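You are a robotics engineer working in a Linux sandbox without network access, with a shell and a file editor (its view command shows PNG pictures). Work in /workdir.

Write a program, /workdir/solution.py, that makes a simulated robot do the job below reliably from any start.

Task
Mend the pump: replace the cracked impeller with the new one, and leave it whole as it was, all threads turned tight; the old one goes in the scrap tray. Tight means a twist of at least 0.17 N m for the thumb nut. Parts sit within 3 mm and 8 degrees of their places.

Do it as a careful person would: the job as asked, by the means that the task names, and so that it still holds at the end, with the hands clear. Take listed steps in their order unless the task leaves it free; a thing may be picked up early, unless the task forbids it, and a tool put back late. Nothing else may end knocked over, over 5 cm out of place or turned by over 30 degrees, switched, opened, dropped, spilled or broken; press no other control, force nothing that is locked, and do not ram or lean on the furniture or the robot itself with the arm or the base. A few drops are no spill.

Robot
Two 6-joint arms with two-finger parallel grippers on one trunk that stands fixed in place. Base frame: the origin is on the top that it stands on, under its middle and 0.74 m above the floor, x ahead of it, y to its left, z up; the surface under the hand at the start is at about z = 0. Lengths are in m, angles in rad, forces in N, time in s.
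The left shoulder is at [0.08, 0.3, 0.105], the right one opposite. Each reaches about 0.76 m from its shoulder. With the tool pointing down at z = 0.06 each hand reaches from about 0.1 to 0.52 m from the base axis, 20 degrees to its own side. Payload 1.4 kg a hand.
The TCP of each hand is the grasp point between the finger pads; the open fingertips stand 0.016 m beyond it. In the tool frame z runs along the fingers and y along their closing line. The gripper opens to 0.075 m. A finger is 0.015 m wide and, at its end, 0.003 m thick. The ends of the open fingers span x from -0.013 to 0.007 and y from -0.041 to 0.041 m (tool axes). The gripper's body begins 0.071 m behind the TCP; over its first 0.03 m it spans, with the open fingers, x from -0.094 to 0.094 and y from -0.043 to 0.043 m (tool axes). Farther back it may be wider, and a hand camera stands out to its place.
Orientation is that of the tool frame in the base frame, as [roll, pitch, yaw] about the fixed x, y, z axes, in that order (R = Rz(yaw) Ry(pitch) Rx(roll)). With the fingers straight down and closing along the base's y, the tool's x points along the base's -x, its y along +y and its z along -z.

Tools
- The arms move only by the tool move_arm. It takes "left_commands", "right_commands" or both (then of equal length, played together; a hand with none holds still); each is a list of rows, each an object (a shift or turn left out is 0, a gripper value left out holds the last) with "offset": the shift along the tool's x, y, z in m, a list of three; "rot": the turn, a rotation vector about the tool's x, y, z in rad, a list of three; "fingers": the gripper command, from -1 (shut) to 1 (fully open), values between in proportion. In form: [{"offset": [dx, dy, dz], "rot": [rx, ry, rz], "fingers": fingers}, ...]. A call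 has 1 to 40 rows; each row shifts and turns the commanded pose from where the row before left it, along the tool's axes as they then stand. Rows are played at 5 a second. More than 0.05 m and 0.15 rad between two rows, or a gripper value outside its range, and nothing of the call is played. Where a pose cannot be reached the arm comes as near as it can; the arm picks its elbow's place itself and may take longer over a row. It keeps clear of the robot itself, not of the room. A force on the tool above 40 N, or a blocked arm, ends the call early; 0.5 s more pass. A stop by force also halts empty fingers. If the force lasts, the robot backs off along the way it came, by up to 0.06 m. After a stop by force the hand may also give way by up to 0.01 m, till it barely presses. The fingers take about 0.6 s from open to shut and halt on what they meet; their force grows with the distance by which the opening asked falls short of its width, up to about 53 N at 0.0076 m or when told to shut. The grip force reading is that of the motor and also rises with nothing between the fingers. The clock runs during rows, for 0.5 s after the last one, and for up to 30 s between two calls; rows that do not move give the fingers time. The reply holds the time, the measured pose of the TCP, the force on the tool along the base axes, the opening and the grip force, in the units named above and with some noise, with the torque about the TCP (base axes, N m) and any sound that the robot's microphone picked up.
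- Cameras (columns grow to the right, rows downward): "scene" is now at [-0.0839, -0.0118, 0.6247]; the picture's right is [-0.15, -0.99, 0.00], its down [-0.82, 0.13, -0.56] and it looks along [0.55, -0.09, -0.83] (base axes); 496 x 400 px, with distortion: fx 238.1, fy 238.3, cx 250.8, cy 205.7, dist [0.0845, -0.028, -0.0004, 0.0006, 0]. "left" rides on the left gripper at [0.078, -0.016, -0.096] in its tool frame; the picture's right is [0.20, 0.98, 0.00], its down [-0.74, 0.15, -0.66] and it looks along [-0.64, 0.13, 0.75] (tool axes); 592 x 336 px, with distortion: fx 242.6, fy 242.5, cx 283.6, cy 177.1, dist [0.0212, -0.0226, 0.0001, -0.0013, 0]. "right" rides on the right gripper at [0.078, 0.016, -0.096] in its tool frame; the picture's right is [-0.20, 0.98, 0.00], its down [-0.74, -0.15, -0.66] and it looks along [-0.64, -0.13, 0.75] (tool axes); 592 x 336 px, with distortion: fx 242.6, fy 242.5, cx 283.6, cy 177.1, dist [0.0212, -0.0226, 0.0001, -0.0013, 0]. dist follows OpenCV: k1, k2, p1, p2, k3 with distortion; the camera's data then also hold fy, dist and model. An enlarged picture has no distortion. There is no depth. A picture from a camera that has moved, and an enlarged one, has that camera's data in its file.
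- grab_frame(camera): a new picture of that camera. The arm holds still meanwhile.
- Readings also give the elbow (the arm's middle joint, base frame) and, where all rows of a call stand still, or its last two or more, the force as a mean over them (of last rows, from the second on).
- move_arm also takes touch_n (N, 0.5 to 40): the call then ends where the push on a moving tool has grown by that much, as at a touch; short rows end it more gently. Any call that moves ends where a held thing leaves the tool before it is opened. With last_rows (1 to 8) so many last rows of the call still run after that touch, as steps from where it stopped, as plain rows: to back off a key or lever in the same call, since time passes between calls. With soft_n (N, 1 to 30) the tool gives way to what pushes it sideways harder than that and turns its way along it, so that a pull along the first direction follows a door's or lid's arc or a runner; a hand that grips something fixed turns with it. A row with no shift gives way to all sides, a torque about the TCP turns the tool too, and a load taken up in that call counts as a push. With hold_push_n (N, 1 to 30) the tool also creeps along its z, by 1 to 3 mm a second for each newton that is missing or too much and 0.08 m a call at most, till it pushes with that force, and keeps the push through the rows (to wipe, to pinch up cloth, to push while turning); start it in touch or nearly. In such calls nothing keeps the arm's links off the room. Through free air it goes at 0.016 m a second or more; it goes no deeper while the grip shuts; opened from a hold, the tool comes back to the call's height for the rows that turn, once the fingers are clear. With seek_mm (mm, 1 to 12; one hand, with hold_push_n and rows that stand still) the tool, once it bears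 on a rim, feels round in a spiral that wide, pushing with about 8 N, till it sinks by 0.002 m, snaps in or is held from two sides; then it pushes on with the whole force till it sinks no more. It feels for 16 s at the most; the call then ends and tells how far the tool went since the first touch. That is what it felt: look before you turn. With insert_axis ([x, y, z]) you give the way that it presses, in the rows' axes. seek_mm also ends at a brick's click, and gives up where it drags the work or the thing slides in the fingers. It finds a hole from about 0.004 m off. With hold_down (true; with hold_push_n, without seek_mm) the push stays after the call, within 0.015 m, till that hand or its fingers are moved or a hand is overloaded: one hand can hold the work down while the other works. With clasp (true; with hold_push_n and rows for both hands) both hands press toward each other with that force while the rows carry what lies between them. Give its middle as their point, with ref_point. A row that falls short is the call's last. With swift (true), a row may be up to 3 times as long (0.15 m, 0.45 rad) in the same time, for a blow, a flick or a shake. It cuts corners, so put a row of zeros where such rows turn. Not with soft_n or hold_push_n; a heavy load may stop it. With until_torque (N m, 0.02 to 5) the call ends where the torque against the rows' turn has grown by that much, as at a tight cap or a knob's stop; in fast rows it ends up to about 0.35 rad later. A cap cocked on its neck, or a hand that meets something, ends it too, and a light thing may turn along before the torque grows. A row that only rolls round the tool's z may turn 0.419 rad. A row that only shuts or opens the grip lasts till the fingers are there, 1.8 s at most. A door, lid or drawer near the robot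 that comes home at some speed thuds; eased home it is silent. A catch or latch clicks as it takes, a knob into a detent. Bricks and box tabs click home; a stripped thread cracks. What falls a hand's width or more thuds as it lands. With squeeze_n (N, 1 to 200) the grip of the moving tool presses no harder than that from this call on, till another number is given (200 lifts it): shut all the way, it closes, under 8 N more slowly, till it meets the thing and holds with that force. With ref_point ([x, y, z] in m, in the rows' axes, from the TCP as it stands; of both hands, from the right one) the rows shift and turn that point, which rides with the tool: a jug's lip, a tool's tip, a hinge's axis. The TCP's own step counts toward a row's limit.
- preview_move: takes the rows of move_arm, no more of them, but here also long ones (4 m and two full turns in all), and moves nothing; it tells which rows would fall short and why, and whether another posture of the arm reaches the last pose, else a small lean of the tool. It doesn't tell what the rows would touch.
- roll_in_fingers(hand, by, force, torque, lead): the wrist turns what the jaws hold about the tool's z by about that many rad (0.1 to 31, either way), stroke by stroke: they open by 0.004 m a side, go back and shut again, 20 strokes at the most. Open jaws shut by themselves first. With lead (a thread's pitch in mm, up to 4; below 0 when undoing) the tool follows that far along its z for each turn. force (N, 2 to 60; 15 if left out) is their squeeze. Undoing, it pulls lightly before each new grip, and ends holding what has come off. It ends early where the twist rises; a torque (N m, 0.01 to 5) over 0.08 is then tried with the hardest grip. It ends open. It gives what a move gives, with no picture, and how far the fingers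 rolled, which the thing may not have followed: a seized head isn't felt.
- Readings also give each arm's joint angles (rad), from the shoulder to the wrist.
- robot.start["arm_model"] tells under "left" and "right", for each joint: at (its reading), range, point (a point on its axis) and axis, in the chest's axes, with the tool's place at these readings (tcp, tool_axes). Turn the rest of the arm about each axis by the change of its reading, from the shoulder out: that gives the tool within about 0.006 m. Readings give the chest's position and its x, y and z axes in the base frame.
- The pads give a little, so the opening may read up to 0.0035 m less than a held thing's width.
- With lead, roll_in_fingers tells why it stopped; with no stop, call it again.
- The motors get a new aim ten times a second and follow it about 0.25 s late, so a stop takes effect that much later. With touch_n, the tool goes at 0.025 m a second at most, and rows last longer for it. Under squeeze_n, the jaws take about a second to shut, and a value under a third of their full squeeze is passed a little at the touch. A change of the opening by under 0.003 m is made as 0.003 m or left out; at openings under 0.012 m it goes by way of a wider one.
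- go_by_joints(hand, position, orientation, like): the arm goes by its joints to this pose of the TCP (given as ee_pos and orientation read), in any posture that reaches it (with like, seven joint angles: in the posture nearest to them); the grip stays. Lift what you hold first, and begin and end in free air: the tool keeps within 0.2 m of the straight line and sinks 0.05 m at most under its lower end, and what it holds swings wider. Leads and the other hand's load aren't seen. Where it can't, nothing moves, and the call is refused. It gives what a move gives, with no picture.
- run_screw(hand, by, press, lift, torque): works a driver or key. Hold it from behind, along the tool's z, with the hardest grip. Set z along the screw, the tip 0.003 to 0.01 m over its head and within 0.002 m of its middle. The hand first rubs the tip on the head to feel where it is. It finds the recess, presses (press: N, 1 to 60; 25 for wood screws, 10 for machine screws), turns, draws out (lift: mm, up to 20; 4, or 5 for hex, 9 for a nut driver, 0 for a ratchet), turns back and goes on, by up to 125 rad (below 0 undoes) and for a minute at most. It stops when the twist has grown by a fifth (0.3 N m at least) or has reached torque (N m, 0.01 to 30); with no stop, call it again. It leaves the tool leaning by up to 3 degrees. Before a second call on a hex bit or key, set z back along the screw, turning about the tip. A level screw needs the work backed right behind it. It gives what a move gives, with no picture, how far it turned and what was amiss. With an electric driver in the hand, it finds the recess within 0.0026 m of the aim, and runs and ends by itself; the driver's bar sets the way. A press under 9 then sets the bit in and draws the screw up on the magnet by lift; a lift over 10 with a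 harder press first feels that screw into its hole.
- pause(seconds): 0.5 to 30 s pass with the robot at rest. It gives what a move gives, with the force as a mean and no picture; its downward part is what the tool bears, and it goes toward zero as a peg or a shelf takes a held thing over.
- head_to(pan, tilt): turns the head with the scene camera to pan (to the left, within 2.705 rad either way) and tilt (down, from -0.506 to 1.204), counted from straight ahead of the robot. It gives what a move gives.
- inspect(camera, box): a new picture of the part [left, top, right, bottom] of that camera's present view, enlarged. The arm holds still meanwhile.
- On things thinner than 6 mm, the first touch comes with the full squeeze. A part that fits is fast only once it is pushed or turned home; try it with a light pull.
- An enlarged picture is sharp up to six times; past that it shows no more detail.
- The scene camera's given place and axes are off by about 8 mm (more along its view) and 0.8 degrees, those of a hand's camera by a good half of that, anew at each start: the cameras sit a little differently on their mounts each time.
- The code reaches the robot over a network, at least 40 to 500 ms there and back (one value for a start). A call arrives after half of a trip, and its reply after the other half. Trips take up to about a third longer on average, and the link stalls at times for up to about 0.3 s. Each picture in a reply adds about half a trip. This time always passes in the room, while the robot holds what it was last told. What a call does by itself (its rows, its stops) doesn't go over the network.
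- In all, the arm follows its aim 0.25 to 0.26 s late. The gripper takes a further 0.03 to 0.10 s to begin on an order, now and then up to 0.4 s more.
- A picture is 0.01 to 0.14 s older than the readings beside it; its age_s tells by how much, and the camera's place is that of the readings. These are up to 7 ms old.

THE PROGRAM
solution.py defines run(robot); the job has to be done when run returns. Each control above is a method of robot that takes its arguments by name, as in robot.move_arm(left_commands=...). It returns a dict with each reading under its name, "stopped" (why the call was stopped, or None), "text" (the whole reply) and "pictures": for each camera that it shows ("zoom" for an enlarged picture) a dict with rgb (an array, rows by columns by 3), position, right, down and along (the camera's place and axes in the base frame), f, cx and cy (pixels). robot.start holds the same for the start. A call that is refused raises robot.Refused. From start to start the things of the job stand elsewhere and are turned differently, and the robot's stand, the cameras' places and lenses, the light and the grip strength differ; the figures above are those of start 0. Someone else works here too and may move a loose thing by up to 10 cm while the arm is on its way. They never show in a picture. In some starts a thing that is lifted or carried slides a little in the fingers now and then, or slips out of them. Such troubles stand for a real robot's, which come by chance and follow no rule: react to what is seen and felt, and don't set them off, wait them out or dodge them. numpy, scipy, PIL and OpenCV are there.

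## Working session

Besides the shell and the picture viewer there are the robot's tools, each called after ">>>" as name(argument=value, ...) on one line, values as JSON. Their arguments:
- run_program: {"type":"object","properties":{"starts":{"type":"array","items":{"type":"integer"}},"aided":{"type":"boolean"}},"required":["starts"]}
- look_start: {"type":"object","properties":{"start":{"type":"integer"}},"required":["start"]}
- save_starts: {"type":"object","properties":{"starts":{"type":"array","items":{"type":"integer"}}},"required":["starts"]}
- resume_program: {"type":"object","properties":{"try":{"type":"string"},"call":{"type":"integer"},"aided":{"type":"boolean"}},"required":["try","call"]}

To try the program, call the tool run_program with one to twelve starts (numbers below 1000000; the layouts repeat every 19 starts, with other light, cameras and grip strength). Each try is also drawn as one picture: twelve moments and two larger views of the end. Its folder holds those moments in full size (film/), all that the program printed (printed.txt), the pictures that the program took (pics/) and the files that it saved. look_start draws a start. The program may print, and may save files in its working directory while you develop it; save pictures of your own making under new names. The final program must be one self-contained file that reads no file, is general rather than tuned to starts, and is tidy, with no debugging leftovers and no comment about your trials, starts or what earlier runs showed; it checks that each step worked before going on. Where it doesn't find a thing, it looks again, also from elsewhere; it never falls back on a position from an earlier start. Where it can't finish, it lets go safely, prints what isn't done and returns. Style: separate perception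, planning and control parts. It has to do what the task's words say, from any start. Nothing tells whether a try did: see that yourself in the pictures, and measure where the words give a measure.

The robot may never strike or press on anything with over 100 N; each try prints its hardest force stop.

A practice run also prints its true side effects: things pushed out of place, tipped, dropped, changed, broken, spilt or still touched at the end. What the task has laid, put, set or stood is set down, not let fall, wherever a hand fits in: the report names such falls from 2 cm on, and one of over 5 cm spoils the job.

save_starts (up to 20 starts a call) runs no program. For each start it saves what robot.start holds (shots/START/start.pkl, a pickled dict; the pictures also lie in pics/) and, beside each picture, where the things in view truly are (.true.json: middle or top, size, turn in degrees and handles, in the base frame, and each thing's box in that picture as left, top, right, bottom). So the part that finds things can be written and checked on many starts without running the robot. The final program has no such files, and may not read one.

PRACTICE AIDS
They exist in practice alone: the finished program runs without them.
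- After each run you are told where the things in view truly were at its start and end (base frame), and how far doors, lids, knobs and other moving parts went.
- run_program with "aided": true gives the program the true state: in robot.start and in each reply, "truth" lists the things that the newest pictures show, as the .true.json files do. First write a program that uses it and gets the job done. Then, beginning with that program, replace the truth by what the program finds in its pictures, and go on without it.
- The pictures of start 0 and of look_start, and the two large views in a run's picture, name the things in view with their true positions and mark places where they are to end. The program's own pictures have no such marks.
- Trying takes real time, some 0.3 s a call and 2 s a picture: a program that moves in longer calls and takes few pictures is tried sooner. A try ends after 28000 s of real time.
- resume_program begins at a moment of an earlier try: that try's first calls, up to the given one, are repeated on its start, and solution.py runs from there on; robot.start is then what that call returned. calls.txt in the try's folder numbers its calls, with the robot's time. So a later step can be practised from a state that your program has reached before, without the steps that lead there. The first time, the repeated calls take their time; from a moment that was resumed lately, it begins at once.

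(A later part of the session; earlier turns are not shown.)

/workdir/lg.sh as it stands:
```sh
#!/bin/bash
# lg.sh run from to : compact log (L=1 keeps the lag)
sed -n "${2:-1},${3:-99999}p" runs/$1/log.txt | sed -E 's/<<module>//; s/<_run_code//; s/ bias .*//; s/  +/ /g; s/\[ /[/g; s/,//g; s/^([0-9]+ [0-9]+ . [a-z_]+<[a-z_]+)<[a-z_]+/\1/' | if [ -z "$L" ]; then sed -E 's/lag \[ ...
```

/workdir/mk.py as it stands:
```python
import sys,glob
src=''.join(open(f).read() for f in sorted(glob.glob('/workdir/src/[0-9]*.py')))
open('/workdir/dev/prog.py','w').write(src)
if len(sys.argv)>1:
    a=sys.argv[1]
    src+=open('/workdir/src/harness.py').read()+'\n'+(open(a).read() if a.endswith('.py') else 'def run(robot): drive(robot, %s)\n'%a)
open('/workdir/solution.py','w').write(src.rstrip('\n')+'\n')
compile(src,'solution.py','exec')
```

```bash
cd /workdir && sed -n 1,430p src/5_job.py
```

```text
# ======================================================================================
# The bench: what is where, and how to find out
# ======================================================================================

class Bench:
    """The pump's pose defines the frame in which the arms, once calibrated on it, and all things stand."""

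    def __init__(self, robot):
        self.head, self.arms = Head(robot), [Arm(robot, side) for side in ("left", "right")]
        self.nuts = [Nut(f"thumb nut {k + 1}", stud) for k, stud in enumerate(STUDS)]
        self.cover, self.tray = Cover("cover"), Tray("scrap tray")
        self.old, self.new = OldImpeller("cracked impeller"), NewImpeller("new impeller", fitted=False)
        self.parts = self.nuts + [self.cover, self.old, self.new]
        self.pump = self.leaflet = None

    def other(self, arm):
        return self.arms[arm is self.arms[0]]

    def in_pump(self, part, z):
        """A part's pose on its axis in the pump, turned as it was built in."""
        return self.pump @ placed(*part.axis[:2], z, VANE_ANGLE * isinstance(part, Impeller))

    def standing(self):
        """The parts whose places are known and which are not in a hand."""
        held = [arm.holds for arm in self.arms]
        return [part for part in self.parts if part.pose is not None and part not in held]

    def pump_shape(self, leave_out=None):
        """The pump as it stands now; a part that is being worked on only hides what is behind it."""
        closed = self.cover.fitted or self.cover.pose is None or leave_out is self.cover
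        shape = board_shape() if closed else board_shape() + flange_shape()
        for nut in self.nuts:
            if not nut.fitted and nut is not leave_out:
                shape += stud_shape(COVER_TOP if closed else FLANGE).mapped(shift=nut.axis)
        for part in self.parts:
            if part.fitted:
                height = part.seat if part.pose is None else part.pose[2, 3]
                seated = part.seated.mapped(shift=part.axis + height * UP)
                if part is leave_out or isinstance(part, Impeller):
                    seated = Shape(posts=seated.posts)
                shape += seated.loosened() if part is self.cover else seated
        return shape

    def pump_blocks(self):
        """The board, the hose stubs, and the flange with all that is under it."""
        return [Block.standing(self.pump, BOARD_TOP + 0.002, BOARD_HALF),
                Block.standing(self.pump, 0.062, (0.014, 0.087)),
                Block.standing(self.pump, FLANGE, radius=0.05)]

    def blocks(self, arm, leave_out=(), pump=True):
        """What an arm has to keep clear of: the leaflet, the other arm at home, the robot, the tray and the parts."""
        found = [Block(self.leaflet @ turned([0, LEAFLET_LEAN, 0]) @ pose((0.05, 0, 0.15)), (0.05, 0.21, 0.15)),
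                 Block(self.other(arm).home @ pose((0.12, 0, -0.15)), (0.22, 0.07, 0.17)),
                 Block.standing(np.eye(4), 1.0, radius=0.05)]
        found += [Block.standing(placed(*each.chain.foot[:2]), 0.15, radius=0.08) for each in self.arms]
        if self.tray.pose is not None:
            for axis, side in itertools.product(np.eye(2), (1, -1)):
                wall_pose = self.tray.pose @ placed(*side * axis * (TRAY_HALF - 0.002))
                found.append(Block.standing(wall_pose, TRAY_TOP, TRAY_HALF * (1 - axis) + 0.002))
        if pump:
            found += self.pump_blocks()
            found += [Block.standing(self.pump @ pose(stud), STUD_TIP, radius=0.005) for stud in STUDS]
        for part in self.standing():
            if part not in leave_out and (pump or not part.fitted):
                found += [Block.standing(part.pose, top, radius=radius) for radius, _, top in part.tiers]
        return found

    def ground(self, spots):
        """Points of the table, lifted onto the tray's floor, the pump's board or the pump where they are under it."""
        local = apply(inverse(self.pump), spots)[..., :2]
        heights = BOARD_TOP * np.all(np.abs(local) < BOARD_HALF, axis=-1)
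        heights[np.linalg.norm(local, axis=-1) < 0.05] = COVER_TOP if self.cover.fitted else FLANGE
        if self.tray.pose is not None:
            heights[self.tray.contains(spots)] = TRAY_FLOOR
        return spots + heights[..., None] * UP

    def past_others(self, view, thing, T):
        """The view with all left out that is in front of a thing at pose T."""
        solids = [apply(self.pump, solid) for solid in pump_solids()]
        solids += [solid for part in self.standing() if part is not thing for solid in part.solids(part.pose)]
        middle = thing.middle(T)

        def in_front(solid):
            nearer = apart(view.pose, pose(solid.mean(0))) < apart(view.pose, pose(middle))
            return solid[:, 2].min() > middle[2] or nearer and solid[:, 2].max() > middle[2]
        return view.covering(filter(in_front, solids))

    def old_in_tray(self):
        middle = self.old.middle(self.old.pose)
        return self.tray.contains(ring(0.02, 0, 8) + middle).all() and middle[2] < TRAY_TOP + 0.004

    # ---- looking from the head

    def find_pump(self):
        """Finds the leaflet, whose drawings would mislead, and then the pump; levels the head's camera on it."""
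        stray = (0.03, 0.03, 0.015, 0.014, 0.014)
        for view in self.head.glances():
            guess, = sweep_grid(view, leaflet_shape(), grid(TABLE, 0.012), np.radians(np.arange(-60, 61, 4)), 1)
            leaflet = locate(view, leaflet_shape(), guess, 0.015, spread=(0.02, 0.02, 0.008, 0.014, 0.014, 0.1)).pose
            for guess in blobs(view.covering([apply(leaflet, LEAFLET)]), YELLOW, grid(TABLE, 0.00625), COVER_TOP, 3):
                zoom = self.head.look(apply(guess, drum(0.12, 0, 0.06)))
                cover = locate(zoom, cover_shape(), raised(guess, FLANGE), 0.04, 0.01, spread=stray + (1e-3,))
                fit = locate(zoom, self.pump_shape(), raised(cover.pose, -FLANGE), 0.003,
                             yaws=np.radians(np.arange(0, 360, 5)), spread=stray + (30,))
                if fit.support > 0.4:
                    self.pump = self.head.level(fit.pose)
                    view.pose = view.pose @ self.head.mount
                    leaflet = placed(*leaflet[:2, 3], 0, heading(leaflet[:3, 0]))
                    self.leaflet = locate(view, leaflet_shape(), leaflet, 0.03,
                                          spread=(0.03, 0.03, 0.002, 0.004, 0.004, 0.1)).pose
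                    return
        raise Trouble("the pump cannot be found")

    # ---- looking from either camera

    def landmarks(self, thing, afar):
        """The solids of all that could be taken for a thing but is known to be something else."""
        solids = [apply(self.leaflet, LEAFLET), drum(0.06, 0, 0.1)]
        if afar:
            solids.append(apply(self.pump, drum(0.05, SEAT, FLANGE)))
        solids += [box((0.045, 0.11), 0, 0.01) + arm.chain.foot * (1, 1, 0) for arm in self.arms]
        return solids + [solid for part in self.standing() if part is not thing
                         for solid in part.solids(part.pose) if afar or np.ptp(solid[:, 2]) > 0.0045]

    def believable(self, thing, fit):
        """Whether a search may take a fit for the thing: it has to be better where one has misled before."""
        misled = sum(apart(fit.pose, decoy) < 0.012 for decoy in thing.decoys)
        possible = clearance(thing.middle(fit.pose), self.pump_blocks()) > -0.002
        return possible and fit.support > thing.convincing + 0.15 * min(misled, 2)

    def spot(self, camera, thing, area):
        """Looks for a thing in an area; tells whether it is found."""
        afar = camera is self.head
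        known = self.landmarks(thing, afar)

        def look(points):
            view = camera.look(points).covering(known)
            return view if afar else camera.past_load(view)
        overview = look(grid(area, 0.02))
        for guess in thing.candidates(overview, area, np.array if thing is self.tray else self.ground):
            if unit(overview.pose[:3, 3] - guess[:3, 3])[2] > 0.45:
                view = self.past_others(look(thing.bounds(guess, 0.035)), thing, guess)
                fit = thing.recognise(view, guess[:3, 3], (0.03, 0.0005, 0.004) if afar else (0.03, 0.01, 0.06))
                if self.believable(thing, fit):
                    thing.pose = fit.pose
                    return True
        return False

    # ---- looking from a hand

    def sight_pump(self, arm, leave_out=None, span=0.006):
        """Calibrates an arm on the pump where it stands; gives the picture with its camera put right."""
        strays = [solid for part in self.standing() if not part.fitted and part is not leave_out
                  for solid in part.solids(part.pose)]
        for span in (span, 0.02, 0.04):
            rings = [ring(0.061 + span, 0.06), ring(0.046 + span, 0.1)]
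            if self.cover in (arm.holds, leave_out):
                rings.append(ring(0.1, BOARD_TOP))
            view = arm.look(apply(self.pump, np.vstack(rings)))
            fit = locate(arm.past_load(view).covering(strays), self.pump_shape(leave_out), self.pump, span,
                         0.6 * span * (span > 0.01), spread=arm.uncertainty(self.pump, span))
            if fit.support > 0.45 and fit.count > (40 if span > 0.01 else 15):
                arm.correct(self.pump @ inverse(fit.pose) @ arm.pose)
                view.pose = arm.pose @ arm.mount
                return view
        raise Trouble("the pump was not recognised from the hand")

    def gauge(self, arm, part, span=0.004):
        """Measures how high a part stands on its axis in the pump; tells whether it is on that axis."""
        guess = pose(self.in_pump(part, part.pose[2, 3])[:3, 3], levelled(part.pose)[:3, :3])
        fit = locate(self.sight_pump(arm, part), part.seated, guess, span,
                     spread=(0.0003, 0.0003, 1.5 * span, 0.005, 0.005, 0.1 if isinstance(part, Impeller) else 1e-3))
        convincing = fit.support > (0.35 if isinstance(part, Nut) else 0.65)
        if not convincing or apart(fit.pose, guess) > 0.003 or fit.pose[2, 3] < part.seat - 0.003:
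            return False
        part.pose = pose(self.in_pump(part, fit.pose[2, 3])[:3, 3], levelled(fit.pose)[:3, :3])
        return True

    def regard(self, arm, thing, span, any_turn=False):
        """Measures a standing thing from close by; tells whether it is, or is hidden, about where it was."""
        view = arm.look(thing.bounds(thing.pose, span + 0.008 + thing.upset * thing.surround))
        view = self.past_others(arm.past_load(view), thing, thing.pose)
        if thing.share_shown(view, thing.pose) < 0.3:
            return True
        spread = (0.02, 0.003, 0.01)
        fit = thing.measure(view, thing.pose, span, spread, any_turn)
        there = fit.support > (0.3 if tipped(thing.pose) else 0.45)
        if thing.upset:
            fit = thing.recognise(view, self.ground(thing.middle(thing.pose)[None] * (1, 1, 0))[0], spread, [fit])
        if fit.support > 0.45:
            thing.pose = thing.turned_like(fit.pose, thing.pose)
        if fit.support > 0.74:
            thing.decoys = [decoy for decoy in thing.decoys if apart(decoy, fit.pose) > 0.012]
        return there or fit.support > 0.45

    def regard_grip(self, arm, view=None):
        """Measures how the held part sits in the fingers."""
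        part = arm.holds
        guess = arm.pose @ part.grip
        squash = (part.grip[1, :3], min((arm.opening + 0.0011) / part.width, 1)) if part.soft else None
        view = view or arm.look(part.bounds(guess, 0.015))
        for span, tilt in ((0.003, 0.03), (0.012, 0.15)):
            fit = part.measure(view, guess, span, (span, span, tilt), squash=squash)
            if fit.support > 0.55:
                part.grip = inverse(arm.pose) @ fit.pose
                return

    def sight_load(self, arm):
        """Measures the held part against the pump; where it hides the pump, the last calibration stands."""
        view = None
        with contextlib.suppress(Trouble):
            view = self.sight_pump(arm)
        self.regard_grip(arm, view)


# ======================================================================================
# Handling: moving about, searching, picking, placing and mating
# ======================================================================================

VIEWING_HEIGHT = 0.14


def around(spot, reach=0.14):
    return spot[:2] - reach, spot[:2] + reach


def flat_on_table(T):
    return T[2, 3] < 0.008 and lean(T) < 0.1


class Handling(Bench):
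    def __init__(self, robot):
        super().__init__(robot)
        self.away, self.uneven = [], []  # the arm that is not at home; blocks where a part did not come to lie flat

    # ---- moving about

    def load_points(self, arm):
        points = hand_points(arm.opening)
        return np.vstack([points, arm.holds.bounds(arm.holds.grip)]) if arm.holds else points

    def travel(self, arm, goal, opening=None, leave_out=()):
        """Takes an arm to a tool pose over everything in between; the other arm makes way first."""
        self.go_home(self.other(arm))
        self.away = [arm]
        points = self.load_points(arm)
        if opening is not None:
            points = np.vstack([points, hand_points(opening)])
        arm.resync()
        if not arm.glide(*route(arm.chain, arm.q, goal, points, self.blocks(arm, leave_out)), opening=opening):
            arm.chain.barred.append(goal)
            raise Trouble(f"the {arm.side} arm is blocked")

    def go_home(self, arm):
        if arm in self.away:
            self.travel(arm, arm.home)
            self.away = []

    def clear_hands(self):
        for arm in self.arms:
            self.go_home(arm)

    def arm_for(self, *positions):
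        """The arm that reaches these positions most easily."""
        def cost(arm, position):
            reaching = best_grasp(arm.chain, position, 0.01, hand_points(0.04), self.blocks(arm)[:1])[1]
            return reaching + np.linalg.norm(position - arm.chain.foot)
        return min(self.arms, key=lambda arm: sum(cost(arm, position) for position in positions))

    def meet_pump(self, arm):
        """An arm's first look at the pump, from a safe distance."""
        if not arm.find_camera():
            raise Trouble(f"the fingers were not recognised in the {arm.side} camera")
        centre = self.pump[:3, 3]
        for aside, height in ((0.04, 0.145), (0.08, 0.135), (0.01, 0.16)):
            spot = centre + aside * unit((arm.chain.foot - centre) * (1, 1, 0)) + height * UP
            self.travel(arm, best_grasp(arm.chain, spot, 0, hand_points(WIDEST), self.blocks(arm))[0])
            with contextlib.suppress(Trouble):
                self.sight_pump(arm, span=0.035)
                return self.sight_pump(arm)
        raise Trouble(f"the pump was not recognised from the {arm.side} hand")

    # ---- searching

    def hand_views(self, near):
        """Choices of tool poses for each further look, with the spot looked at: over the table and round the pump."""
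        centre, yaws = self.pump[:3, 3], np.arange(12) * np.pi / 6
        places = grid(((0.17, -0.3), (0.45, 0.31)), 0.12).reshape(-1, 3)
        places = sorted(places, key=lambda place: np.linalg.norm(place - near))
        table = [([pointing_down(place + VIEWING_HEIGHT * UP, yaw) for yaw in yaws], place) for place in places[:9]]
        pump = [([pointing_down(centre + VIEWING_HEIGHT * UP, yaw) @ pose((0.05, 0, 0))], centre) for yaw in yaws[::2]]
        return table[:2] + pump + table[2:]

    def lookouts(self, near, arm):
        """Brings the cameras to one view after another; yields each with the area it shows."""
        if arm:
            yield arm, around(near, 0.2)
        self.clear_hands()
        yield self.head, around(near) if arm else TABLE
        views = self.hand_views(near)
        for choices, place in views:
            plans = {each: best_pose(each.chain, choices, 0, self.load_points(each), self.blocks(each))
                     for each in self.arms}
            arm = min(plans, key=lambda each: plans[each][1] + (each not in self.away))
            if plans[arm][1] < 20:
                self.travel(arm, plans[arm][0])
                yield arm, around(place)
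        self.clear_hands()
        for _ in self.head.glances():
            for _, place in views[::4]:
                yield self.head, around(place)

    def on_its_axis(self, arm, part):
        """Looks whether a lost part sits on its axis in the pump, as when it has fallen back."""
        last, part.pose, part.fitted = levelled(part.pose), None, False
        above = self.in_pump(part, VIEWING_HEIGHT)[:3, 3]
        self.travel(arm, best_grasp(arm.chain, above, 0, hand_points(WIDEST), self.blocks(arm))[0], WIDEST)
        part.pose = pose(self.in_pump(part, (part.seat + part.entry) / 2)[:3, 3], last[:3, :3])
        with contextlib.suppress(Trouble):
            if self.gauge(arm, part, 0.014):
                part.fitted = part.pose[2, 3] < part.entry - part.bite
                return True
        return False

    def search(self, thing, arm=None):
        """Finds a thing whose place is not known; arm is the one that has just missed it."""
        last = self.pump if thing.pose is None else thing.pose
        if isinstance(thing, Part) and arm and self.on_its_axis(arm, thing):
            return
        thing.pose, thing.upset = None, arm is not None
        if not any(self.spot(camera, thing, area) for camera, area in self.lookouts(last[:3, 3], arm)):
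            raise Trouble(f"the {thing.name} cannot be found")
        thing.pose = thing.turned_like(thing.pose, last)

    # ---- picking and placing

    def close_on(self, arm, part, squeeze=None):
        """Shuts the fingers on a part; tells whether they met it."""
        arm.shut(squeeze or part.squeeze)
        if not part.least_width < arm.opening < part.width + 0.003:
            return False
        if part.period is None and not tipped(part.pose):
            part.pose = placed(*apply(part.pose, part.waist * UP) - part.waist * UP, tool_yaw(arm.pose))
        arm.holds, part.grip = part, inverse(arm.pose) @ part.pose
        part.grip[1, 3] = -part.grip[1, 2] * part.waist
        return True

    def lower_fingers(self, arm, goal):
        """Brings the open fingers down to a grasp; tells whether they got there."""
        if arm.move(goal, 0.006) and arm.pose[2, 3] < goal[2, 3] + 0.007:
            arm.settle(arm.chain, goal, (0.0025, 0.0025, 0.002, 0.02, 0.02, 0.05), tries=3)
        return abs(arm.pose[2, 3] - goal[2, 3]) < 0.004

    def grip(self, arm, part, goal, opening, squeeze=None):
        """Lowers the open fingers round a part that stands under them and shuts them; else backs off.

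        Where a finger lands on something beside the part, they go on less widely open."""
        above = backed(goal, part.headroom + 0.004)
        if np.linalg.norm(gap(arm.pose, above)[:3]) > 0.004:
            arm.move(above, opening=opening)
        arm.settle(arm.chain, above, (0.0018, 0.0018, 0.005, 0.02, 0.02, 0.05), tries=4)
        down = self.lower_fingers(arm, goal)
        if not down:
            opening = part.width + 0.005
            arm.let_go(opening)
            down = self.lower_fingers(arm, goal)
        if down and self.close_on(arm, part, squeeze):
            return True
        self.release(arm, part, opening)
        return False

    def release(self, arm, part, opening=None):
        """Opens the fingers round a part and draws back from it."""
        arm.let_go(opening or part.open_width)
        arm.move(backed(arm.pose if leaning(arm.pose) else arm.chain.upright(arm.pose), part.headroom + 0.012), 0.012)

    def take_from_pump(self, arm, part, roll, opening, squeeze=None):
        """Grips a part that sits in the pump."""
        goal = arm.chain.tool_at(part.grasp_point(), roll)
        self.travel(arm, raised(goal, part.headroom + 0.01), opening)
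        for _ in range(3):
            self.sight_pump(arm)
            if self.grip(arm, part, goal, opening, squeeze):
                return
        raise Lost(part, arm, "could not be gripped")

    def plan_grasp(self, arm, part, extra=lambda T: 0.0):
        """The best tool pose for gripping a loose part, and its cost; extra is a further cost of each pose."""
        blocks = self.blocks(arm, [part])

        def cost(T):
            return extra(T) + awkwardness(T, part, blocks) + reluctance(T, arm.side, part.failed_grasps)
        return best_pose(arm.chain, grasps(arm.chain, part), 0.04, hand_points(part.open_width), blocks, cost)

    def approach(self, arm, part, extra):
        """Brings the open fingers in two steps to just short of a loose part, looking at it; gives the grasp."""
        for length, span in ((0.04, 0.02), (part.headroom + 0.008, 0.005)):
            goal, _ = self.plan_grasp(arm, part, extra)
            if grasp_cost(arm.chain, goal, 0.04, hand_points(part.open_width), self.blocks(arm, [part])) > 40:
                raise Lost(part, arm, "is seen where it cannot be gripped")
            self.travel(arm, backed(goal, length), part.open_width, [part] * (span < 0.01))
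            if not self.regard(arm, part, span, any_turn=span > 0.01):
                raise Lost(part, arm, "is no longer where it stood")
        return min(grasps(arm.chain, part), key=lambda T: np.linalg.norm(gap(T, goal)))

    def pick_up(self, arm, part, extra=lambda T: 0.0):
        """Grips a loose part and lifts it a little."""
        part.decoys.append(part.pose)
        for _ in range(3):
            goal = self.approach(arm, part, extra)
            if self.grip(arm, part, goal, part.open_width):
                part.decoys, part.failed_grasps = [], []
                arm.move(backed(arm.pose, 0.015))
                return
            part.failed_grasps.append((arm.side, goal))
        raise Lost(part, arm, "could not be picked up")

    def fetch(self, arm, part, extra=lambda T: 0.0):
        """Picks a part up with the tool pointing straight down."""
        self.put_aside(arm, part)
        self.pick_up(arm, part, lambda T: extra(T) + 100 * leaning(T))
        if tipped(part.pose):
            raise Trouble(f"the {part.name} was not standing upright")

    def resting_place(self, part, arms):
        """A free place on the table, near the pump and in easy reach of these arms."""
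        spots = grid(((0.15, -0.33), (0.45, 0.34)), 0.015).reshape(-1, 3)
        blocks = self.blocks(arms[0], [part]) + self.uneven
```

```bash
cd /workdir && sed -n 430,821p src/5_job.py
```

```text
        blocks = self.blocks(arms[0], [part]) + self.uneven
        room = np.min([block.distance(spots + 0.002 * UP) for block in blocks], axis=0) - part.radius
        offset = spots - self.pump[:3, 3]
        costs = np.linalg.norm(offset, axis=1) + 0.3 * offset[:, 0].clip(0)
        wanted = 0.075 if tipped(part.pose) else 0.045
        costs += 2 * (wanted - room).clip(0) + 20 * (0.02 - room).clip(0) + self.tray.contains(spots)
        for arm in arms:
            radius = np.linalg.norm((spots - arm.chain.foot)[:, :2], axis=1)
            costs += 3 * (0.2 - radius).clip(0) + 3 * (radius - 0.38).clip(0)

        def full_cost(k):
            position, points = spots[k] + part.hold_at * UP, hand_points(part.open_width)
            plans = [best_grasp(arm.chain, position, 0.04, points, self.blocks(arm, [part])) for arm in arms]
            return costs[k] + 0.05 * sum(cost for _, cost in plans)
        return spots[min(np.argsort(costs)[:12], key=full_cost)]

    def carry_over(self, arm, spot, height):
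        """Brings the held part to a height above a spot; gives the pose in which it would rest there.

        A part that stays tipped is turned so that the tool can lean the other way for the next grip."""
        part = arm.holds
        tilt, surroundings = righting(part), (0.04, hand_points(part.open_width), self.blocks(arm))
        choices = [arm.chain.tool_at(spot + part.hold_at * UP, roll) @ tilt for roll in ROLLS]
        choices = [part.resting(spot, (tool @ part.grip)[:3, :3]) @ inverse(part.grip) for tool in choices]

        def next_grip(T):
            return 0.5 * grasp_cost(arm.chain, T @ inverse(tilt @ tilt), *surroundings) if tipped(T @ part.grip) else 0
        tool, _ = best_pose(arm.chain, choices, *surroundings, next_grip)
        self.travel(arm, raised(tool, height))
        return tool @ part.grip

    def set_down(self, arm, spot):
        """Stands the held part on a spot, feeling for the surface, and sees that it stays there."""
        part = arm.holds
        goal = self.carry_over(arm, spot, 0.02)
        self.regard_grip(arm)
        arm.move(raised(goal, 0.004) @ inverse(part.grip), 0.006)
        arm.slide(arm.chain.carrying(part.grip), raised(goal, -0.012), most_force=4)
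        T = arm.pose @ part.grip
        self.release(arm, part)
        part.pose = part.resting(np.r_[part.middle(T)[:2], spot[2]], levelled(T)[:3, :3])
        there = self.regard(arm, part, 0.008)
        if not tipped(T) and not (there and flat_on_table(part.pose)):
            self.uneven.append(Block.standing(pose(spot), 0.016, radius=part.radius))
        if not there:
            raise Lost(part, arm, "does not stand where it was put")

    def put_aside(self, arm, part):
        """Leaves a loose part where this arm can take it; unless it is scrap, upright on the table and in the open."""
        for _ in range(6):
            carrier = arm
            if not arm.holds:
                plans = {each: self.plan_grasp(each, part) for each in self.arms}
                carrier = min(plans, key=lambda each: plans[each][1] - 5 * (each is arm))
                handy = flat_on_table(part.pose) and not leaning(plans[arm][0])
                if carrier is arm and (handy or part.scrap):
                    return
                self.pick_up(carrier, part)
            self.set_down(carrier, self.resting_place(part, [arm] + [carrier] * (carrier is not arm)))
            if part.scrap or flat_on_table(part.pose):
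                return
        raise Trouble(f"the {part.name} will not stand upright")

    def free_hands(self):
        """Lets go of whatever is held, where it is safe to, and rises clear."""
        for arm in self.away:
            if arm.holds and not arm.holds.fitted:
                self.put_aside(arm, arm.holds)
            else:
                arm.let_go(max(arm.opening, NUT_OPENING))
                arm.move(raised(arm.pose, 0.025), 0.012)

    # ---- mating

    def hover(self, arm, aim):
        """Holds the part where a dip of the shoulder will bring it to the aim, as the camera confirms."""
        part = arm.holds
        tolerance = np.array([0.0008, 0.0008, 0.002, 0.02, 0.02, part.turn_play])
        for looks in range(5):
            self.sight_load(arm)
            chain = arm.chain.carrying(part.grip)
            q = chain.solve(aim, arm.q)
            q[SHOULDER] += 0.0055 / chain.pose_and_jacobian(q)[1][2, SHOULDER]
            miss = gap(chain.pose(arm.q), chain.pose(q))
            if looks == 4 or max(np.hypot(*miss[:2]) / tolerance[0], *np.abs(miss / tolerance)) < 1.4:
                return chain
            if np.linalg.norm(miss[:3]) > 0.005 or abs(miss[5]) > 0.05 + part.turn_play:
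                arm.move(chain.pose(q) @ inverse(part.grip), 0.005)
            arm.settle(chain, chain.pose(q), tolerance, tries=5)

    def press_home(self, arm):
        """Pushes the held part straight down as far as it goes."""
        part = arm.holds
        chain = arm.chain.carrying(part.grip)
        now = levelled(chain.pose(arm.q))
        arm.slide(chain, raised(now, part.seat - 0.012 - now[2, 3]), part.push)

    def mate(self, arm, contact):
        """Brings the held part to the pose where it meets the pump, feels for the fit and pushes it on.

        A part that stays on top is at a known height, which shows how far along its line of sight the
        camera misplaces it; the next aim allows for that."""
        part, error = arm.holds, np.zeros(3)
        self.travel(arm, raised(contact, 0.012) @ inverse(part.grip) @ pose((-0.03 * (part is self.cover), 0, 0)))
        for _ in range(5):
            chain = self.hover(arm, pose(error) @ contact)
            entry = part.entry + error[2]
            arm.dip(chain, chain.pose(arm.q)[2, 3] - entry + 0.005, force=1.5)
            arm.shut(FIRM)
            if chain.pose(arm.q)[2, 3] > entry - part.bite and not part.soft:
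                arm.seek(max(part.push / 2, 3))
            self.press_home(arm)
            if chain.pose(arm.q)[2, 3] > entry - part.bite - 0.005:
                self.sight_load(arm)
            now = levelled(arm.pose @ part.grip)
            if now[2, 3] < entry - part.bite and apart(now, contact) < 0.004:
                part.fitted, part.pose = True, pose(self.in_pump(part, now[2, 3])[:3, 3], now[:3, :3])
                return
            sight = now[:3, 3] - (arm.pose @ arm.mount)[:3, 3]
            if abs(now[2, 3] - part.entry) < 0.005:
                error = sight / sight[2] * np.clip(now[2, 3] - part.entry, -0.003, 0.003)
            arm.slide(chain, raised(now, part.entry + 0.009 - now[2, 3]), part.push + 4)
            arm.shut(part.squeeze)
        raise Trouble(f"the {part.name} would not go on")


# ======================================================================================
# The job
# ======================================================================================

LEAD = 0.001 / (2 * np.pi)  # of the studs' thread, per radian
THREAD_START = 0.082        # height of a nut's foot where its thread takes
TIGHT, TWIST = 0.17, 0.29   # N m: the twist that is asked for, and the twist aimed at
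NUT_OPENING = 0.034


class Job(Handling):
    """Each step starts from what is known at the time, so that it can be taken up again after a mishap."""

    def __init__(self, robot):
        super().__init__(robot)
        self.worker, self.drags = None, [0.07]

    def survey(self):
        self.find_pump()
        for part in self.nuts + [self.cover, self.old]:
            part.pose = self.in_pump(part, part.seat)
        self.worker = min(self.arms, key=lambda arm: np.linalg.norm(arm.chain.foot - self.pump[:3, 3]))
        for arm in self.arms:
            self.meet_pump(arm)
        self.search(self.tray)
        self.search(self.new)

    # ---- the thumb nuts

    def nut_rolls(self, arm, nut):
        position = self.in_pump(nut, COVER_TOP + 0.003 + nut.hold_at)[:3, 3]
        low, high = stroke_range(arm.chain, position, 0.012, hand_points(NUT_OPENING), self.blocks(arm, pump=False))
        if high - low < 0.5:
            raise Trouble(f"there is no room to turn the {nut.name}")
        return low, high

    def wind(self, arm, nut, roll, push=0.0):
        """Turns a gripped nut until the tool has this roll, following its thread."""
        start = arm.chain.roll_of(arm.pose)
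        centre = np.r_[nut.pose[:2, 3], arm.pose[2, 3]]
        poses = arm.chain.sweep(arm.chain.tool_at(centre, start),
                                arm.chain.tool_at(centre + ((roll - start) * LEAD - push) * UP, roll), turn_pace=0.38)
        arm.play(arm.led(arm.chain.follow(poses, arm.q)), rest=0)
        angle = wrap(arm.chain.roll_of(arm.pose) - roll) + roll - start
        nut.pose = raised(nut.pose, angle * LEAD)
        return angle

    def regrip(self, arm, nut, roll, trim, look, squeeze=FIRM):
        """Opens the fingers, swings them back round a nut and shuts them; trim learns what the swing misses by."""
        arm.holds = None
        goal = arm.chain.tool_at(nut.grasp_point(), roll)
        start = arm.chain.tool_at(nut.grasp_point(), arm.chain.roll_of(arm.pose))
        poses = arm.chain.sweep(start, pose(trim) @ goal, turn_pace=0.38)
        arm.play([arm.q, NUT_OPENING] + arm.led(arm.chain.follow(poses, arm.q)), rest=0)
        trim[:] = np.clip(trim + 0.5 * gap(arm.pose, goal)[:3], -0.003, 0.003)
        for _ in range(2):
            if look:
                self.gauge(arm, nut)
            goal = arm.chain.tool_at(nut.grasp_point(), roll)
            arm.settle(arm.chain, goal, (0.0025, 0.0025, 0.0025, 0.025, 0.025, 0.1), tries=3)
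            if self.close_on(arm, nut, squeeze):
                return
            arm.let_go(NUT_OPENING)
            look = True
        raise Lost(nut, arm, "could not be gripped")

    def lifts_off(self, arm, roll):
        """Pulls lightly on a gripped nut; tells whether it has left its stud."""
        height = arm.pose[2, 3]
        upright = arm.chain.tool_at(arm.pose[:3, 3], roll)
        arm.move(raised(upright, 0.007))
        if arm.pose[2, 3] > height + 0.0015:
            arm.slide(arm.chain, raised(upright, 0.011), most_force=7)
            if arm.pose[2, 3] > height + 0.007:
                return True
            arm.move(upright)
        return False

    def unscrew(self, nut):
        arm = self.worker
        if nut.fitted:
            low, high = self.nut_rolls(arm, nut)
            self.take_from_pump(arm, nut, low, NUT_OPENING)
            trim, undone = np.zeros(3), 0.0
            for strokes in itertools.count():
                undone += self.wind(arm, nut, high)
                if nut.pose[2, 3] > THREAD_START - 0.0003 and self.lifts_off(arm, high):
                    break
                if undone > 12 * 2 * np.pi or strokes > 80:
                    raise Trouble(f"the {nut.name} does not come off")
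                self.regrip(arm, nut, low, trim, look=strokes % 4 == 0)
            nut.fitted = False
        self.put_aside(arm, nut)

    def twist(self, arm):
        """The twist on a nut that is being turned on: the reading, less the arm's own drag in free strokes."""
        return arm.twist - np.clip(np.median(self.drags), 0.04, 0.12)

    def screw_on(self, nut):
        arm = self.worker
        low, high = self.nut_rolls(arm, nut)
        if nut.fitted:
            self.take_from_pump(arm, nut, high, NUT_OPENING, SLIPPING)
        else:
            self.fetch(arm, nut)
            contact = self.in_pump(nut, nut.entry)[:3, 3]
            self.mate(arm, placed(*contact, tool_yaw(arm.chain.tool_at(contact, min(high, MOST_ROLL - 0.25)))))
            if nut.pose[2, 3] < nut.seat - 0.002:
                arm.slide(arm.chain, raised(arm.pose, 0.022), most_force=7)
                nut.fitted, nut.upset = False, True
                raise Trouble(f"the {nut.name} slides down its stud, as if the wrong way up")
        trim = np.zeros(3)
        for strokes in range(int(14 * 2 * np.pi / (high - low))):
            left, starting = (nut.pose[2, 3] - nut.seat) / LEAD, nut.pose[2, 3] > THREAD_START - 0.001
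            self.wind(arm, nut, np.clip(high - left, low, high), push=0.002 * starting)
            if left < high - low or self.twist(arm) > 0.08 and nut.pose[2, 3] < nut.seat + 0.0025:
                return self.release(arm, nut, NUT_OPENING)
            self.drags.append(arm.twist)
            self.regrip(arm, nut, high, trim, starting or strokes % 3 == 0 or left < 2 * (high - low), SLIPPING)
        raise Trouble(f"the {nut.name} does not run down its stud")

    def turn_tight(self, arm, nut, high, low, twists):
        """Turns a nut on in small steps; tells whether the twist got well above tight."""
        centre, roll = np.r_[nut.pose[:2, 3], arm.pose[2, 3]], high
        while roll > low:
            roll = max(roll - (0.06 if max(twists[-3:]) > 0.08 else 0.18), low)
            arm.play(arm.led([arm.chain.solve(arm.chain.tool_at(centre, roll), arm.q)]), rest=2)
            twists.append(self.twist(arm))
            slipping = sum(twist > 1.2 * TIGHT for twist in twists) >= 10
            if min(twists[-1], twists[-2] + 0.07) >= TWIST or slipping:
                return True
        return False

    def tighten(self, nut):
        arm = self.worker
        low, high = self.nut_rolls(arm, nut)
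        self.take_from_pump(arm, nut, high, NUT_OPENING)
        twists = [0.1]  # the nut may be down already, so the first steps are small
        for _ in range(8):
            if self.turn_tight(arm, nut, high, low, twists):
                self.release(arm, nut, NUT_OPENING)
                self.gauge(arm, nut)
                if nut.pose[2, 3] > nut.seat + 0.0035:
                    raise Trouble(f"the {nut.name} is not down on the cover")
                return
            self.regrip(arm, nut, high, np.zeros(3), look=True)
        raise Trouble(f"the {nut.name} does not get tight")

    # ---- the cover and the impellers

    def take_by_the_middle(self, arm, part):
        above = self.in_pump(part, part.entry + part.hold_at)[:3, 3]
        tool, _ = best_grasp(arm.chain, above, 0.016, hand_points(part.open_width), self.blocks(arm, pump=False))
        self.take_from_pump(arm, part, arm.chain.roll_of(tool), part.open_width)

    def draw_out(self, arm, part, most_force):
        self.take_by_the_middle(arm, part)
        chain = arm.chain.carrying(part.grip)
        arm.slide(chain, raised(part.pose, part.entry + 0.006 - part.pose[2, 3]), most_force)
        if chain.pose(arm.q)[2, 3] < part.entry:
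            raise Trouble(f"the {part.name} is stuck")
        part.fitted = False

    def take_off_cover(self):
        if self.cover.fitted:
            self.draw_out(self.worker, self.cover, 20)
        self.put_aside(self.worker, self.cover)

    def scrap_old(self):
        arm = self.arm_for(self.old.grasp_point() + 0.03 * UP, self.tray.pose[:3, 3] + 0.06 * UP)
        if self.old.fitted:
            self.draw_out(arm, self.old, 33)
        elif self.old_in_tray() and self.plan_grasp(arm, self.old)[1] > 20:
            return
        else:
            self.put_aside(arm, self.old)
            self.pick_up(arm, self.old)
        for _ in range(3):
            self.carry_over(arm, self.tray.pose[:3, 3], TRAY_TOP + 0.018)
            if self.regard(arm, self.tray, 0.02):
                break
            self.search(self.tray, arm)
        self.set_down(arm, self.tray.pose[:3, 3] * (1, 1, 0) + TRAY_FLOOR * UP)
        if not self.regard(arm, self.tray, 0.01):
            raise Lost(self.tray, arm, "is no longer where it stood")
        if not self.old_in_tray():
            raise Trouble(f"the {self.old.name} is not in the tray")

    def best_entry(self, arm, part, grip):
        """The cost of the best pose in which a part with this grip can meet the pump, and that pose."""
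        points, blocks, choices = hand_points(part.open_width), self.blocks(arm, pump=False), []
        for yaw in np.arange(0, 2 * np.pi - 0.01, part.period):
            contact = self.in_pump(part, part.entry) @ placed(0, 0, 0, yaw)
            tool = raised(contact, 0.005) @ inverse(grip)
            cost = 100 * max(abs(arm.chain.roll_of(tool)) - MOST_ROLL + 0.15, 0) + 8 * (part is self.cover and yaw > 0)
            cost += grasp_cost(arm.chain, tool, 0.01, points, blocks) if cost < 20 else 1e3
            choices.append((cost, contact))
        return min(choices, key=lambda choice: choice[0])

    def install(self, arm, part):
        """Fits a part and sees that it is home."""
        if part.fitted:
            self.take_by_the_middle(arm, part)
            arm.shut(FIRM)
            self.press_home(arm)
            part.pose = levelled(arm.pose @ part.grip)
        else:
            self.fetch(arm, part, lambda T: self.best_entry(arm, part, inverse(T) @ levelled(part.pose))[0])
            self.mate(arm, self.best_entry(arm, part, part.grip)[1])
        self.release(arm, part)
        if not self.gauge(arm, part, 0.006):
            raise Lost(part, arm, "is not seen in its place")
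        if part.pose[2, 3] > part.seat + 0.002:
            raise Trouble(f"the {part.name} is not home")
        part.pose[2, 3] = part.seat

    def fit_new(self):
        self.install(self.arm_for(self.new.grasp_point() + 0.02 * UP, self.pump[:3, 3] + 0.12 * UP), self.new)

    def put_on_cover(self):
        self.install(self.worker, self.cover)

    # ---- the whole

    def steps(self):
        return ([("find the pump and the parts", self.survey)]
                + [(f"take off {nut.name}", self.unscrew, nut) for nut in self.nuts]
                + [("take off the cover", self.take_off_cover),
                   ("put the cracked impeller in the tray", self.scrap_old),
                   ("fit the new impeller", self.fit_new),
                   ("put the cover on", self.put_on_cover)]
                + [(f"screw on {nut.name}", self.screw_on, nut) for nut in self.nuts]
                + [(f"tighten {nut.name}", self.tighten, nut) for nut in self.nuts[::-1]]
                + [("clear the hands", self.clear_hands)])

    def carry_out(self, step, *args):
        """Does a step; after a mishap it frees the hands, finds what is lost and takes the step up again."""
        lost = None
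        for tries in itertools.count(1):
            try:
                if tries > 1:
                    self.free_hands()
                if lost:
                    self.search(lost.thing, lost.arm)
                    lost = None
                return step(*args)
            except Trouble as trouble:
                if tries == 8 or lost and not isinstance(trouble, Lost):
                    raise
                print(f"{trouble}; trying again")
                lost = trouble if isinstance(trouble, Lost) else None


def run(robot):
    job = Job(robot)
    steps = job.steps()
    for k, (name, step, *args) in enumerate(steps):
        try:
            job.carry_out(step, *args)
        except Exception as trouble:  # whatever has gone wrong, nothing may stay in the hands
            print(f"Stopped: {trouble}. Not done: {'; '.join(name for name, *_ in steps[k:])}.")
            for ending in (job.free_hands, job.clear_hands):
                    ending()
            return
    print("The pump is mended.")
```

```bash
cd /workdir && cat dev/x_edge.py; cat dev/x_drop.py; ./lg.sh 037_start121 186 215 | cut -c1-170 | head -60
```

```text
def stress(job):
    rng = np.random.default_rng(int(abs(job.pump[0, 3]) * 1e6))
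    arm, nut = job.worker, job.nuts[0]
    for k in range(5):
        state = []
        def step():
            if not state:
                job.fetch(arm, nut)
                while True:
                    axis, side = rng.integers(2), rng.choice([-1, 1])
                    p = rng.uniform(-1.1, 1.1, 2) * BOARD_HALF; p[axis] = side * (BOARD_HALF[axis] + rng.uniform(0.012, 0.02))
                    spot = apply(job.pump, np.r_[p, 0.028])
                    tool = backed(arm.chain.tool_at(spot, rng.uniform(-1.9, 1.9)) @ turned([0, rng.choice([-1, 1]) * rng.uniform(0.6, 0.95), 0]), 0.0137)
                    if grasp_cost(arm.chain, tool, 0.03, hand_points(0.034), job.blocks(arm, [nut])) < 5: break
                job.travel(arm, tool); nut.pose = levelled(arm.pose @ nut.grip)
                arm.let_go(0.034); arm.move(backed(arm.pose, 0.03))
                state.append(job.head.robot.n); log('=== DROP', k, mm(p))
                raise Lost(nut, arm, 'was dropped')
            job.put_aside(arm, nut)
            job.fetch(arm, nut); job.put_aside(arm, nut)
        try:
            job.carry_out(step); _print('ok', job.head.robot.n - state[0], end='; ')
        except Trouble as t:
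            _print('FAILED', k, t); return
def print(*a): log('PRINT', *a)
def run(robot): drive(robot, last=1, then=stress)
def run(robot):
    plan_drops(robot, NUTS, ['out', 'in'], 1, 0.2)
    plan_drops(robot, ['cover'], ['out', 'in'], 2, 0.4)
    plan_drops(robot, ['cracked impeller'], ['out'], 3, 0.5)
    plan_drops(robot, ['new impeller'], ['in'], 4, 0.5)
    drive(robot, last=14)
 T thumb nut (0.259 -0.011 0.097) 39.0 0
115 248 r slide<lifts_off [264.4 -12.1 114.4] [0.1 -0.3] roll 2.00 f [-0.1 -0.6 -1.7] mz 0.0 w 0.0214 part [264.6 -12.3 89.9]
 T thumb nut (0.259 -0.011 0.1) 39.0 0
116 249 r slide<lifts_off [264.3 -12.4 117.4] [0.1 -0.3] roll 2.00 f [-1.4 -0.1 -1.8] mz 0.0 w 0.0214 part [264.5 -12.6 92.9]
117 251 r slide<lifts_off [264.7 -12.4 117.4] [0.1 -0.3] roll 2.00 f [-0.9 -0.8 -1.4] mz 0.0 w 0.0214 part [264.9 -12.6 92.9]
 T thumb nut (0.26 -0.01 0.104) 39.0 1
118 252 r slide<lifts_off [265.7 -10.7 120.9] [0.6 0.3] roll 2.00 f [-0.1 0.5 -1.0] mz 0.01 w 0.0214 part [266.1 -10.7 96.4]
119 253 r relax<slide [265.8 -10.7 120.7] [0.5 0.3] roll 2.00 f [-0.4 0.4 -0.1] mz 0.0 w 0.0214 part [266.1 -10.7 96.2]
 T thumb nut (0.16 0.032 0.027) -58.0 0
121 259 r travel<travel [164.1 31.4 45.0] [-0.0 0.3] roll -0.00 f [-0.2 1.1 1.0] mz -0.06 w 0.0214 part [164.0 31.4 20.5]
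 fit 28 regard_grip<set_down<put_aside 0.86 45 at [164.1 32.0 19.5] by [0.1 0.6 -1.0] [-1.1 0.1 0.0] 0.0s
 T thumb nut (0.16 0.029 0.009) -58.0 0
123 262 r move<set_down [165.4 28.5 27.0] [0.1 0.5] roll 0.00 f [0.3 2.9 -0.9] mz -0.01 w 0.0214 part [165.4 29.2 1.5]
 T thumb nut (0.16 0.029 0.008) -58.0 1
124 263 r slide<set_down [163.8 29.0 25.7] [0.2 0.9] roll 0.00 f [0.8 3.6 4.6] mz 0.02 w 0.0214 part [163.9 29.8 0.2]
125 265 r slide<set_down [164.8 28.6 25.5] [0.2 0.9] roll -0.00 f [-0.4 1.3 4.7] mz 0.03 w 0.0214 part [164.9 29.4 -0.0]
126 266 r slide<set_down [164.1 28.8 25.1] [0.1 0.8] roll -0.00 f [0.3 0.7 9.0] mz -0.01 w 0.0214 part [164.2 29.6 -0.4]
127 267 r relax<slide [163.7 28.7 26.1] [0.2 0.8] roll -0.00 f [-0.1 1.1 1.4] mz 0.02 w 0.0214 part [163.8 29.5 0.6]
 T thumb nut (0.16 0.029 0.008) -58.0 0
128 269 r let_go<release [163.7 28.6 26.2] [0.1 0.8] roll -0.00 f [0.5 -0.7 0.3] mz -0.01 w 0.0435
129 270 r move<release [163.5 28.3 45.1] [-0.0 -0.1] roll -0.00 f [1.3 1.6 -0.4] mz 0.01 w 0.0435
 fit 29 regard<regard<set_down 0.97 64 at [164.1 30.3 -0.1] by [0.3 0.8 -0.1] [0.0 0.0 -0.0] 0.1s
SEEN r True 29 0.97 [164.1 30.3 -0.1] lean 0 to -66
CHECKPOINT 2 call 130
=== STEP 3 take off thumb nut 3
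132 276 r travel<travel [260.9 -82.7 117.5] [0.1 0.1] roll -2.00 f [0.8 2.1 1.6] mz 0.05 w 0.0346
 fit 30 sight_pump<take_from_pump<unscrew 0.72 236 at [283.0 -49.7 -1.4] by [1.0 -2.3 -1.4] [-0.3 -0.0 -0.3] 0.1s
 corrected [-0.8 1.6 1.3] [0.3 0.0 0.3]
134 279 r move<grip [261.1 -82.9 111.7] [0.2 -0.1] roll -2.00 f [-0.1 0.5 0.6] mz -0.01 w 0.0346
135 280 r move<grip [261.0 -82.1 99.9] [-0.1 0.1] roll -2.00 f [-0.3 1.3 1.1] mz 0.01 w 0.0346
```

```bash
cd /workdir && python mk.py dev/x_edge.py
```

```text
(no output)
```

>>> run_program(starts=[139,144,148,149,150,121], aided=true)

```text
start 139: the program ran to its end; ended at 861 s after 522 calls; force stops 0; side effects: none; picture: runs/046_start139/film.png
truly, at the start (base frame, m): new impeller middle [0.22, 0.118, 0.019], turned -64.0 degrees; pump cover middle [0.33, 0.002, 0.085], turned -90.0 degrees; thumb nut middle [0.371, 0.002, 0.084], turned -90.0 degrees; thumb nut middle [0.309, 0.038, 0.084], turned -90.0 degrees; thumb nut middle [0.31, -0.034, 0.084], turned -90.0 degrees; scrap top [0.271, -0.19, 0.004], turned -59.0 degrees; scrap tray middle [0.271, -0.19, 0.014], turned -59.0 degrees; pump leaflet middle [0.566, 0.015, 0.133], turned -99.0 degrees
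truly, at the end (base frame, m): new impeller middle [0.22, 0.118, 0.019], turned -64.0 degrees; pump cover middle [0.33, 0.002, 0.085], turned -90.0 degrees; thumb nut middle [0.21, 0.002, 0.008], turned -121.0 degrees; thumb nut middle [0.309, 0.038, 0.084], turned -90.0 degrees; thumb nut middle [0.31, -0.034, 0.084], turned -90.0 degrees; scrap top [0.271, -0.19, 0.004], turned -59.0 degrees; scrap tray middle [0.271, -0.19, 0.014], turned -59.0 degrees; pump leaflet middle [0.566, 0.015, 0.133], turned -99.0 degrees
ok 57; ok 57; ok 50; ok 49; ok 166;

start 144: the program ran to its end; ended at 846 s after 456 calls; force stops 0; side effects: none; picture: runs/046_start144/film.png
truly, at the start (base frame, m): new impeller middle [0.176, -0.084, 0.019], turned 94.0 degrees; pump cover middle [0.28, 0.002, 0.085], turned -90.0 degrees; thumb nut middle [0.321, 0.002, 0.084], turned -90.0 degrees; thumb nut middle [0.259, 0.038, 0.084], turned -90.0 degrees; thumb nut middle [0.26, -0.034, 0.084], turned -90.0 degrees; scrap top [0.265, -0.207, 0.004], turned -97.0 degrees; scrap tray middle [0.265, -0.207, 0.014], turned -97.0 degrees; pump leaflet middle [0.512, 0.056, 0.133], turned -70.0 degrees
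truly, at the end (base frame, m): new impeller middle [0.176, -0.084, 0.019], turned 94.0 degrees; pump cover middle [0.28, 0.002, 0.085], turned -90.0 degrees; thumb nut middle [0.163, 0.012, 0.008], turned 28.0 degrees; thumb nut middle [0.259, 0.038, 0.084], turned -90.0 degrees; scrap top [0.265, -0.207, 0.004], turned -97.0 degrees; scrap tray middle [0.265, -0.207, 0.014], turned -97.0 degrees; pump leaflet middle [0.512, 0.056, 0.133], turned -70.0 degrees
ok 52; ok 48; ok 48; ok 114; ok 52;

start 148: the program ran to its end; ended at 622 s after 404 calls; force stops 0; side effects: none; picture: runs/046_start148/film.png
truly, at the start (base frame, m): new impeller middle [0.218, 0.215, 0.019], turned -125.0 degrees; pump cover middle [0.23, 0.052, 0.085], turned -90.0 degrees; thumb nut middle [0.271, 0.052, 0.084], turned -90.0 degrees; thumb nut middle [0.209, 0.088, 0.084], turned -90.0 degrees; thumb nut middle [0.21, 0.016, 0.084], turned -90.0 degrees; scrap top [0.164, -0.137, 0.004], turned -65.0 degrees; scrap tray middle [0.164, -0.137, 0.014], turned -65.0 degrees; pump leaflet middle [0.446, -0.077, 0.133], turned -101.0 degrees
truly, at the end (base frame, m): new impeller middle [0.218, 0.215, 0.019], turned -125.0 degrees; pump cover middle [0.23, 0.052, 0.085], turned -90.0 degrees; thumb nut middle [0.299, 0.195, 0.008], turned 57.0 degrees; thumb nut middle [0.209, 0.088, 0.084], turned -90.0 degrees; thumb nut middle [0.209, 0.016, 0.084], turned -90.0 degrees; scrap top [0.164, -0.137, 0.004], turned -65.0 degrees; scrap tray middle [0.164, -0.137, 0.014], turned -65.0 degrees; pump leaflet middle [0.446, -0.077, 0.133], turned -101.0 degrees
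ok 52; ok 71; ok 59; ok 51; ok 28;

start 149: the program ran to its end; ended at 1594 s after 837 calls; force stops 0; side effects: none; picture: runs/046_start149/film.png
truly, at the start (base frame, m): new impeller middle [0.382, -0.011, 0.019], turned -169.0 degrees; pump cover middle [0.28, 0.052, 0.085], turned -90.0 degrees; thumb nut middle [0.321, 0.052, 0.084], turned -90.0 degrees; thumb nut middle [0.259, 0.088, 0.084], turned -90.0 degrees; thumb nut middle [0.26, 0.016, 0.084], turned -90.0 degrees; scrap top [0.222, -0.123, 0.004], turned -93.0 degrees; scrap tray middle [0.222, -0.123, 0.014], turned -93.0 degrees; pump leaflet middle [0.535, 0.036, 0.133], turned -89.0 degrees
truly, at the end (base frame, m): new impeller middle [0.382, -0.011, 0.019], turned -169.0 degrees; pump cover middle [0.28, 0.052, 0.085], turned -90.0 degrees; thumb nut middle [0.162, 0.001, 0.008], turned -171.0 degrees; thumb nut middle [0.26, 0.088, 0.084], turned -87.0 degrees; scrap top [0.234, -0.137, 0.004], turned -92.0 degrees; scrap tray middle [0.234, -0.137, 0.014], turned -92.0 degrees; pump leaflet middle [0.535, 0.036, 0.133], turned -89.0 degrees
ok 114; ok 123; ok 289; ok 73; ok 58;

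start 150: the program ran to its end; ended at 1077 s after 572 calls; force stops 0; side effects: none; picture: runs/046_start150/film.png
truly, at the start (base frame, m): new impeller middle [0.158, 0.083, 0.019], turned 84.0 degrees; pump cover middle [0.28, -0.048, 0.085], turned -90.0 degrees; thumb nut middle [0.321, -0.048, 0.084], turned -90.0 degrees; thumb nut middle [0.259, -0.012, 0.084], turned -90.0 degrees; thumb nut middle [0.26, -0.084, 0.084], turned -90.0 degrees; scrap top [0.341, -0.275, 0.004], turned -88.0 degrees; scrap tray middle [0.341, -0.275, 0.014], turned -88.0 degrees; pump leaflet middle [0.558, -0.069, 0.133], turned -91.0 degrees
truly, at the end (base frame, m): new impeller middle [0.158, 0.083, 0.019], turned 84.0 degrees; pump cover middle [0.28, -0.048, 0.085], turned -90.0 degrees; thumb nut middle [0.156, -0.044, 0.008], turned -102.0 degrees; thumb nut middle [0.259, -0.084, 0.084], turned -90.0 degrees; scrap tray middle [0.341, -0.275, 0.014], turned -88.0 degrees; pump leaflet middle [0.558, -0.069, 0.133], turned -91.0 degrees
ok 80; ok 55; ok 123; ok 106; ok 47;

start 121: the program ran to its end; ended at 1973 s after 1042 calls; force stops 0; side effects: none; picture: runs/046_start121/film.png
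truly, at the start (base frame, m): new impeller middle [0.34, 0.152, 0.019], turned -116.0 degrees; pump cover middle [0.28, -0.048, 0.085], turned -90.0 degrees; thumb nut middle [0.321, -0.048, 0.084], turned -90.0 degrees; thumb nut middle [0.259, -0.012, 0.084], turned -90.0 degrees; thumb nut middle [0.26, -0.084, 0.084], turned -90.0 degrees; scrap top [0.28, -0.272, 0.004], turned -99.0 degrees; scrap tray middle [0.28, -0.272, 0.014], turned -99.0 degrees; pump leaflet middle [0.485, -0.172, 0.133], turned -100.0 degrees
truly, at the end (base frame, m): new impeller middle [0.34, 0.152, 0.019], turned -116.0 degrees; pump cover middle [0.28, -0.048, 0.085], turned -90.0 degrees; thumb nut middle [0.22, -0.144, 0.011], turned -140.0 degrees; thumb nut middle [0.259, -0.012, 0.084], turned -90.0 degrees; thumb nut middle [0.259, -0.084, 0.084], turned -90.0 degrees; scrap top [0.28, -0.272, 0.004], turned -99.0 degrees; scrap tray middle [0.28, -0.272, 0.014], turned -99.0 degrees; pump leaflet middle [0.485, -0.172, 0.133], turned -100.0 degrees
ok 50; FAILED 1 the thumb nut 1 cannot be found
```

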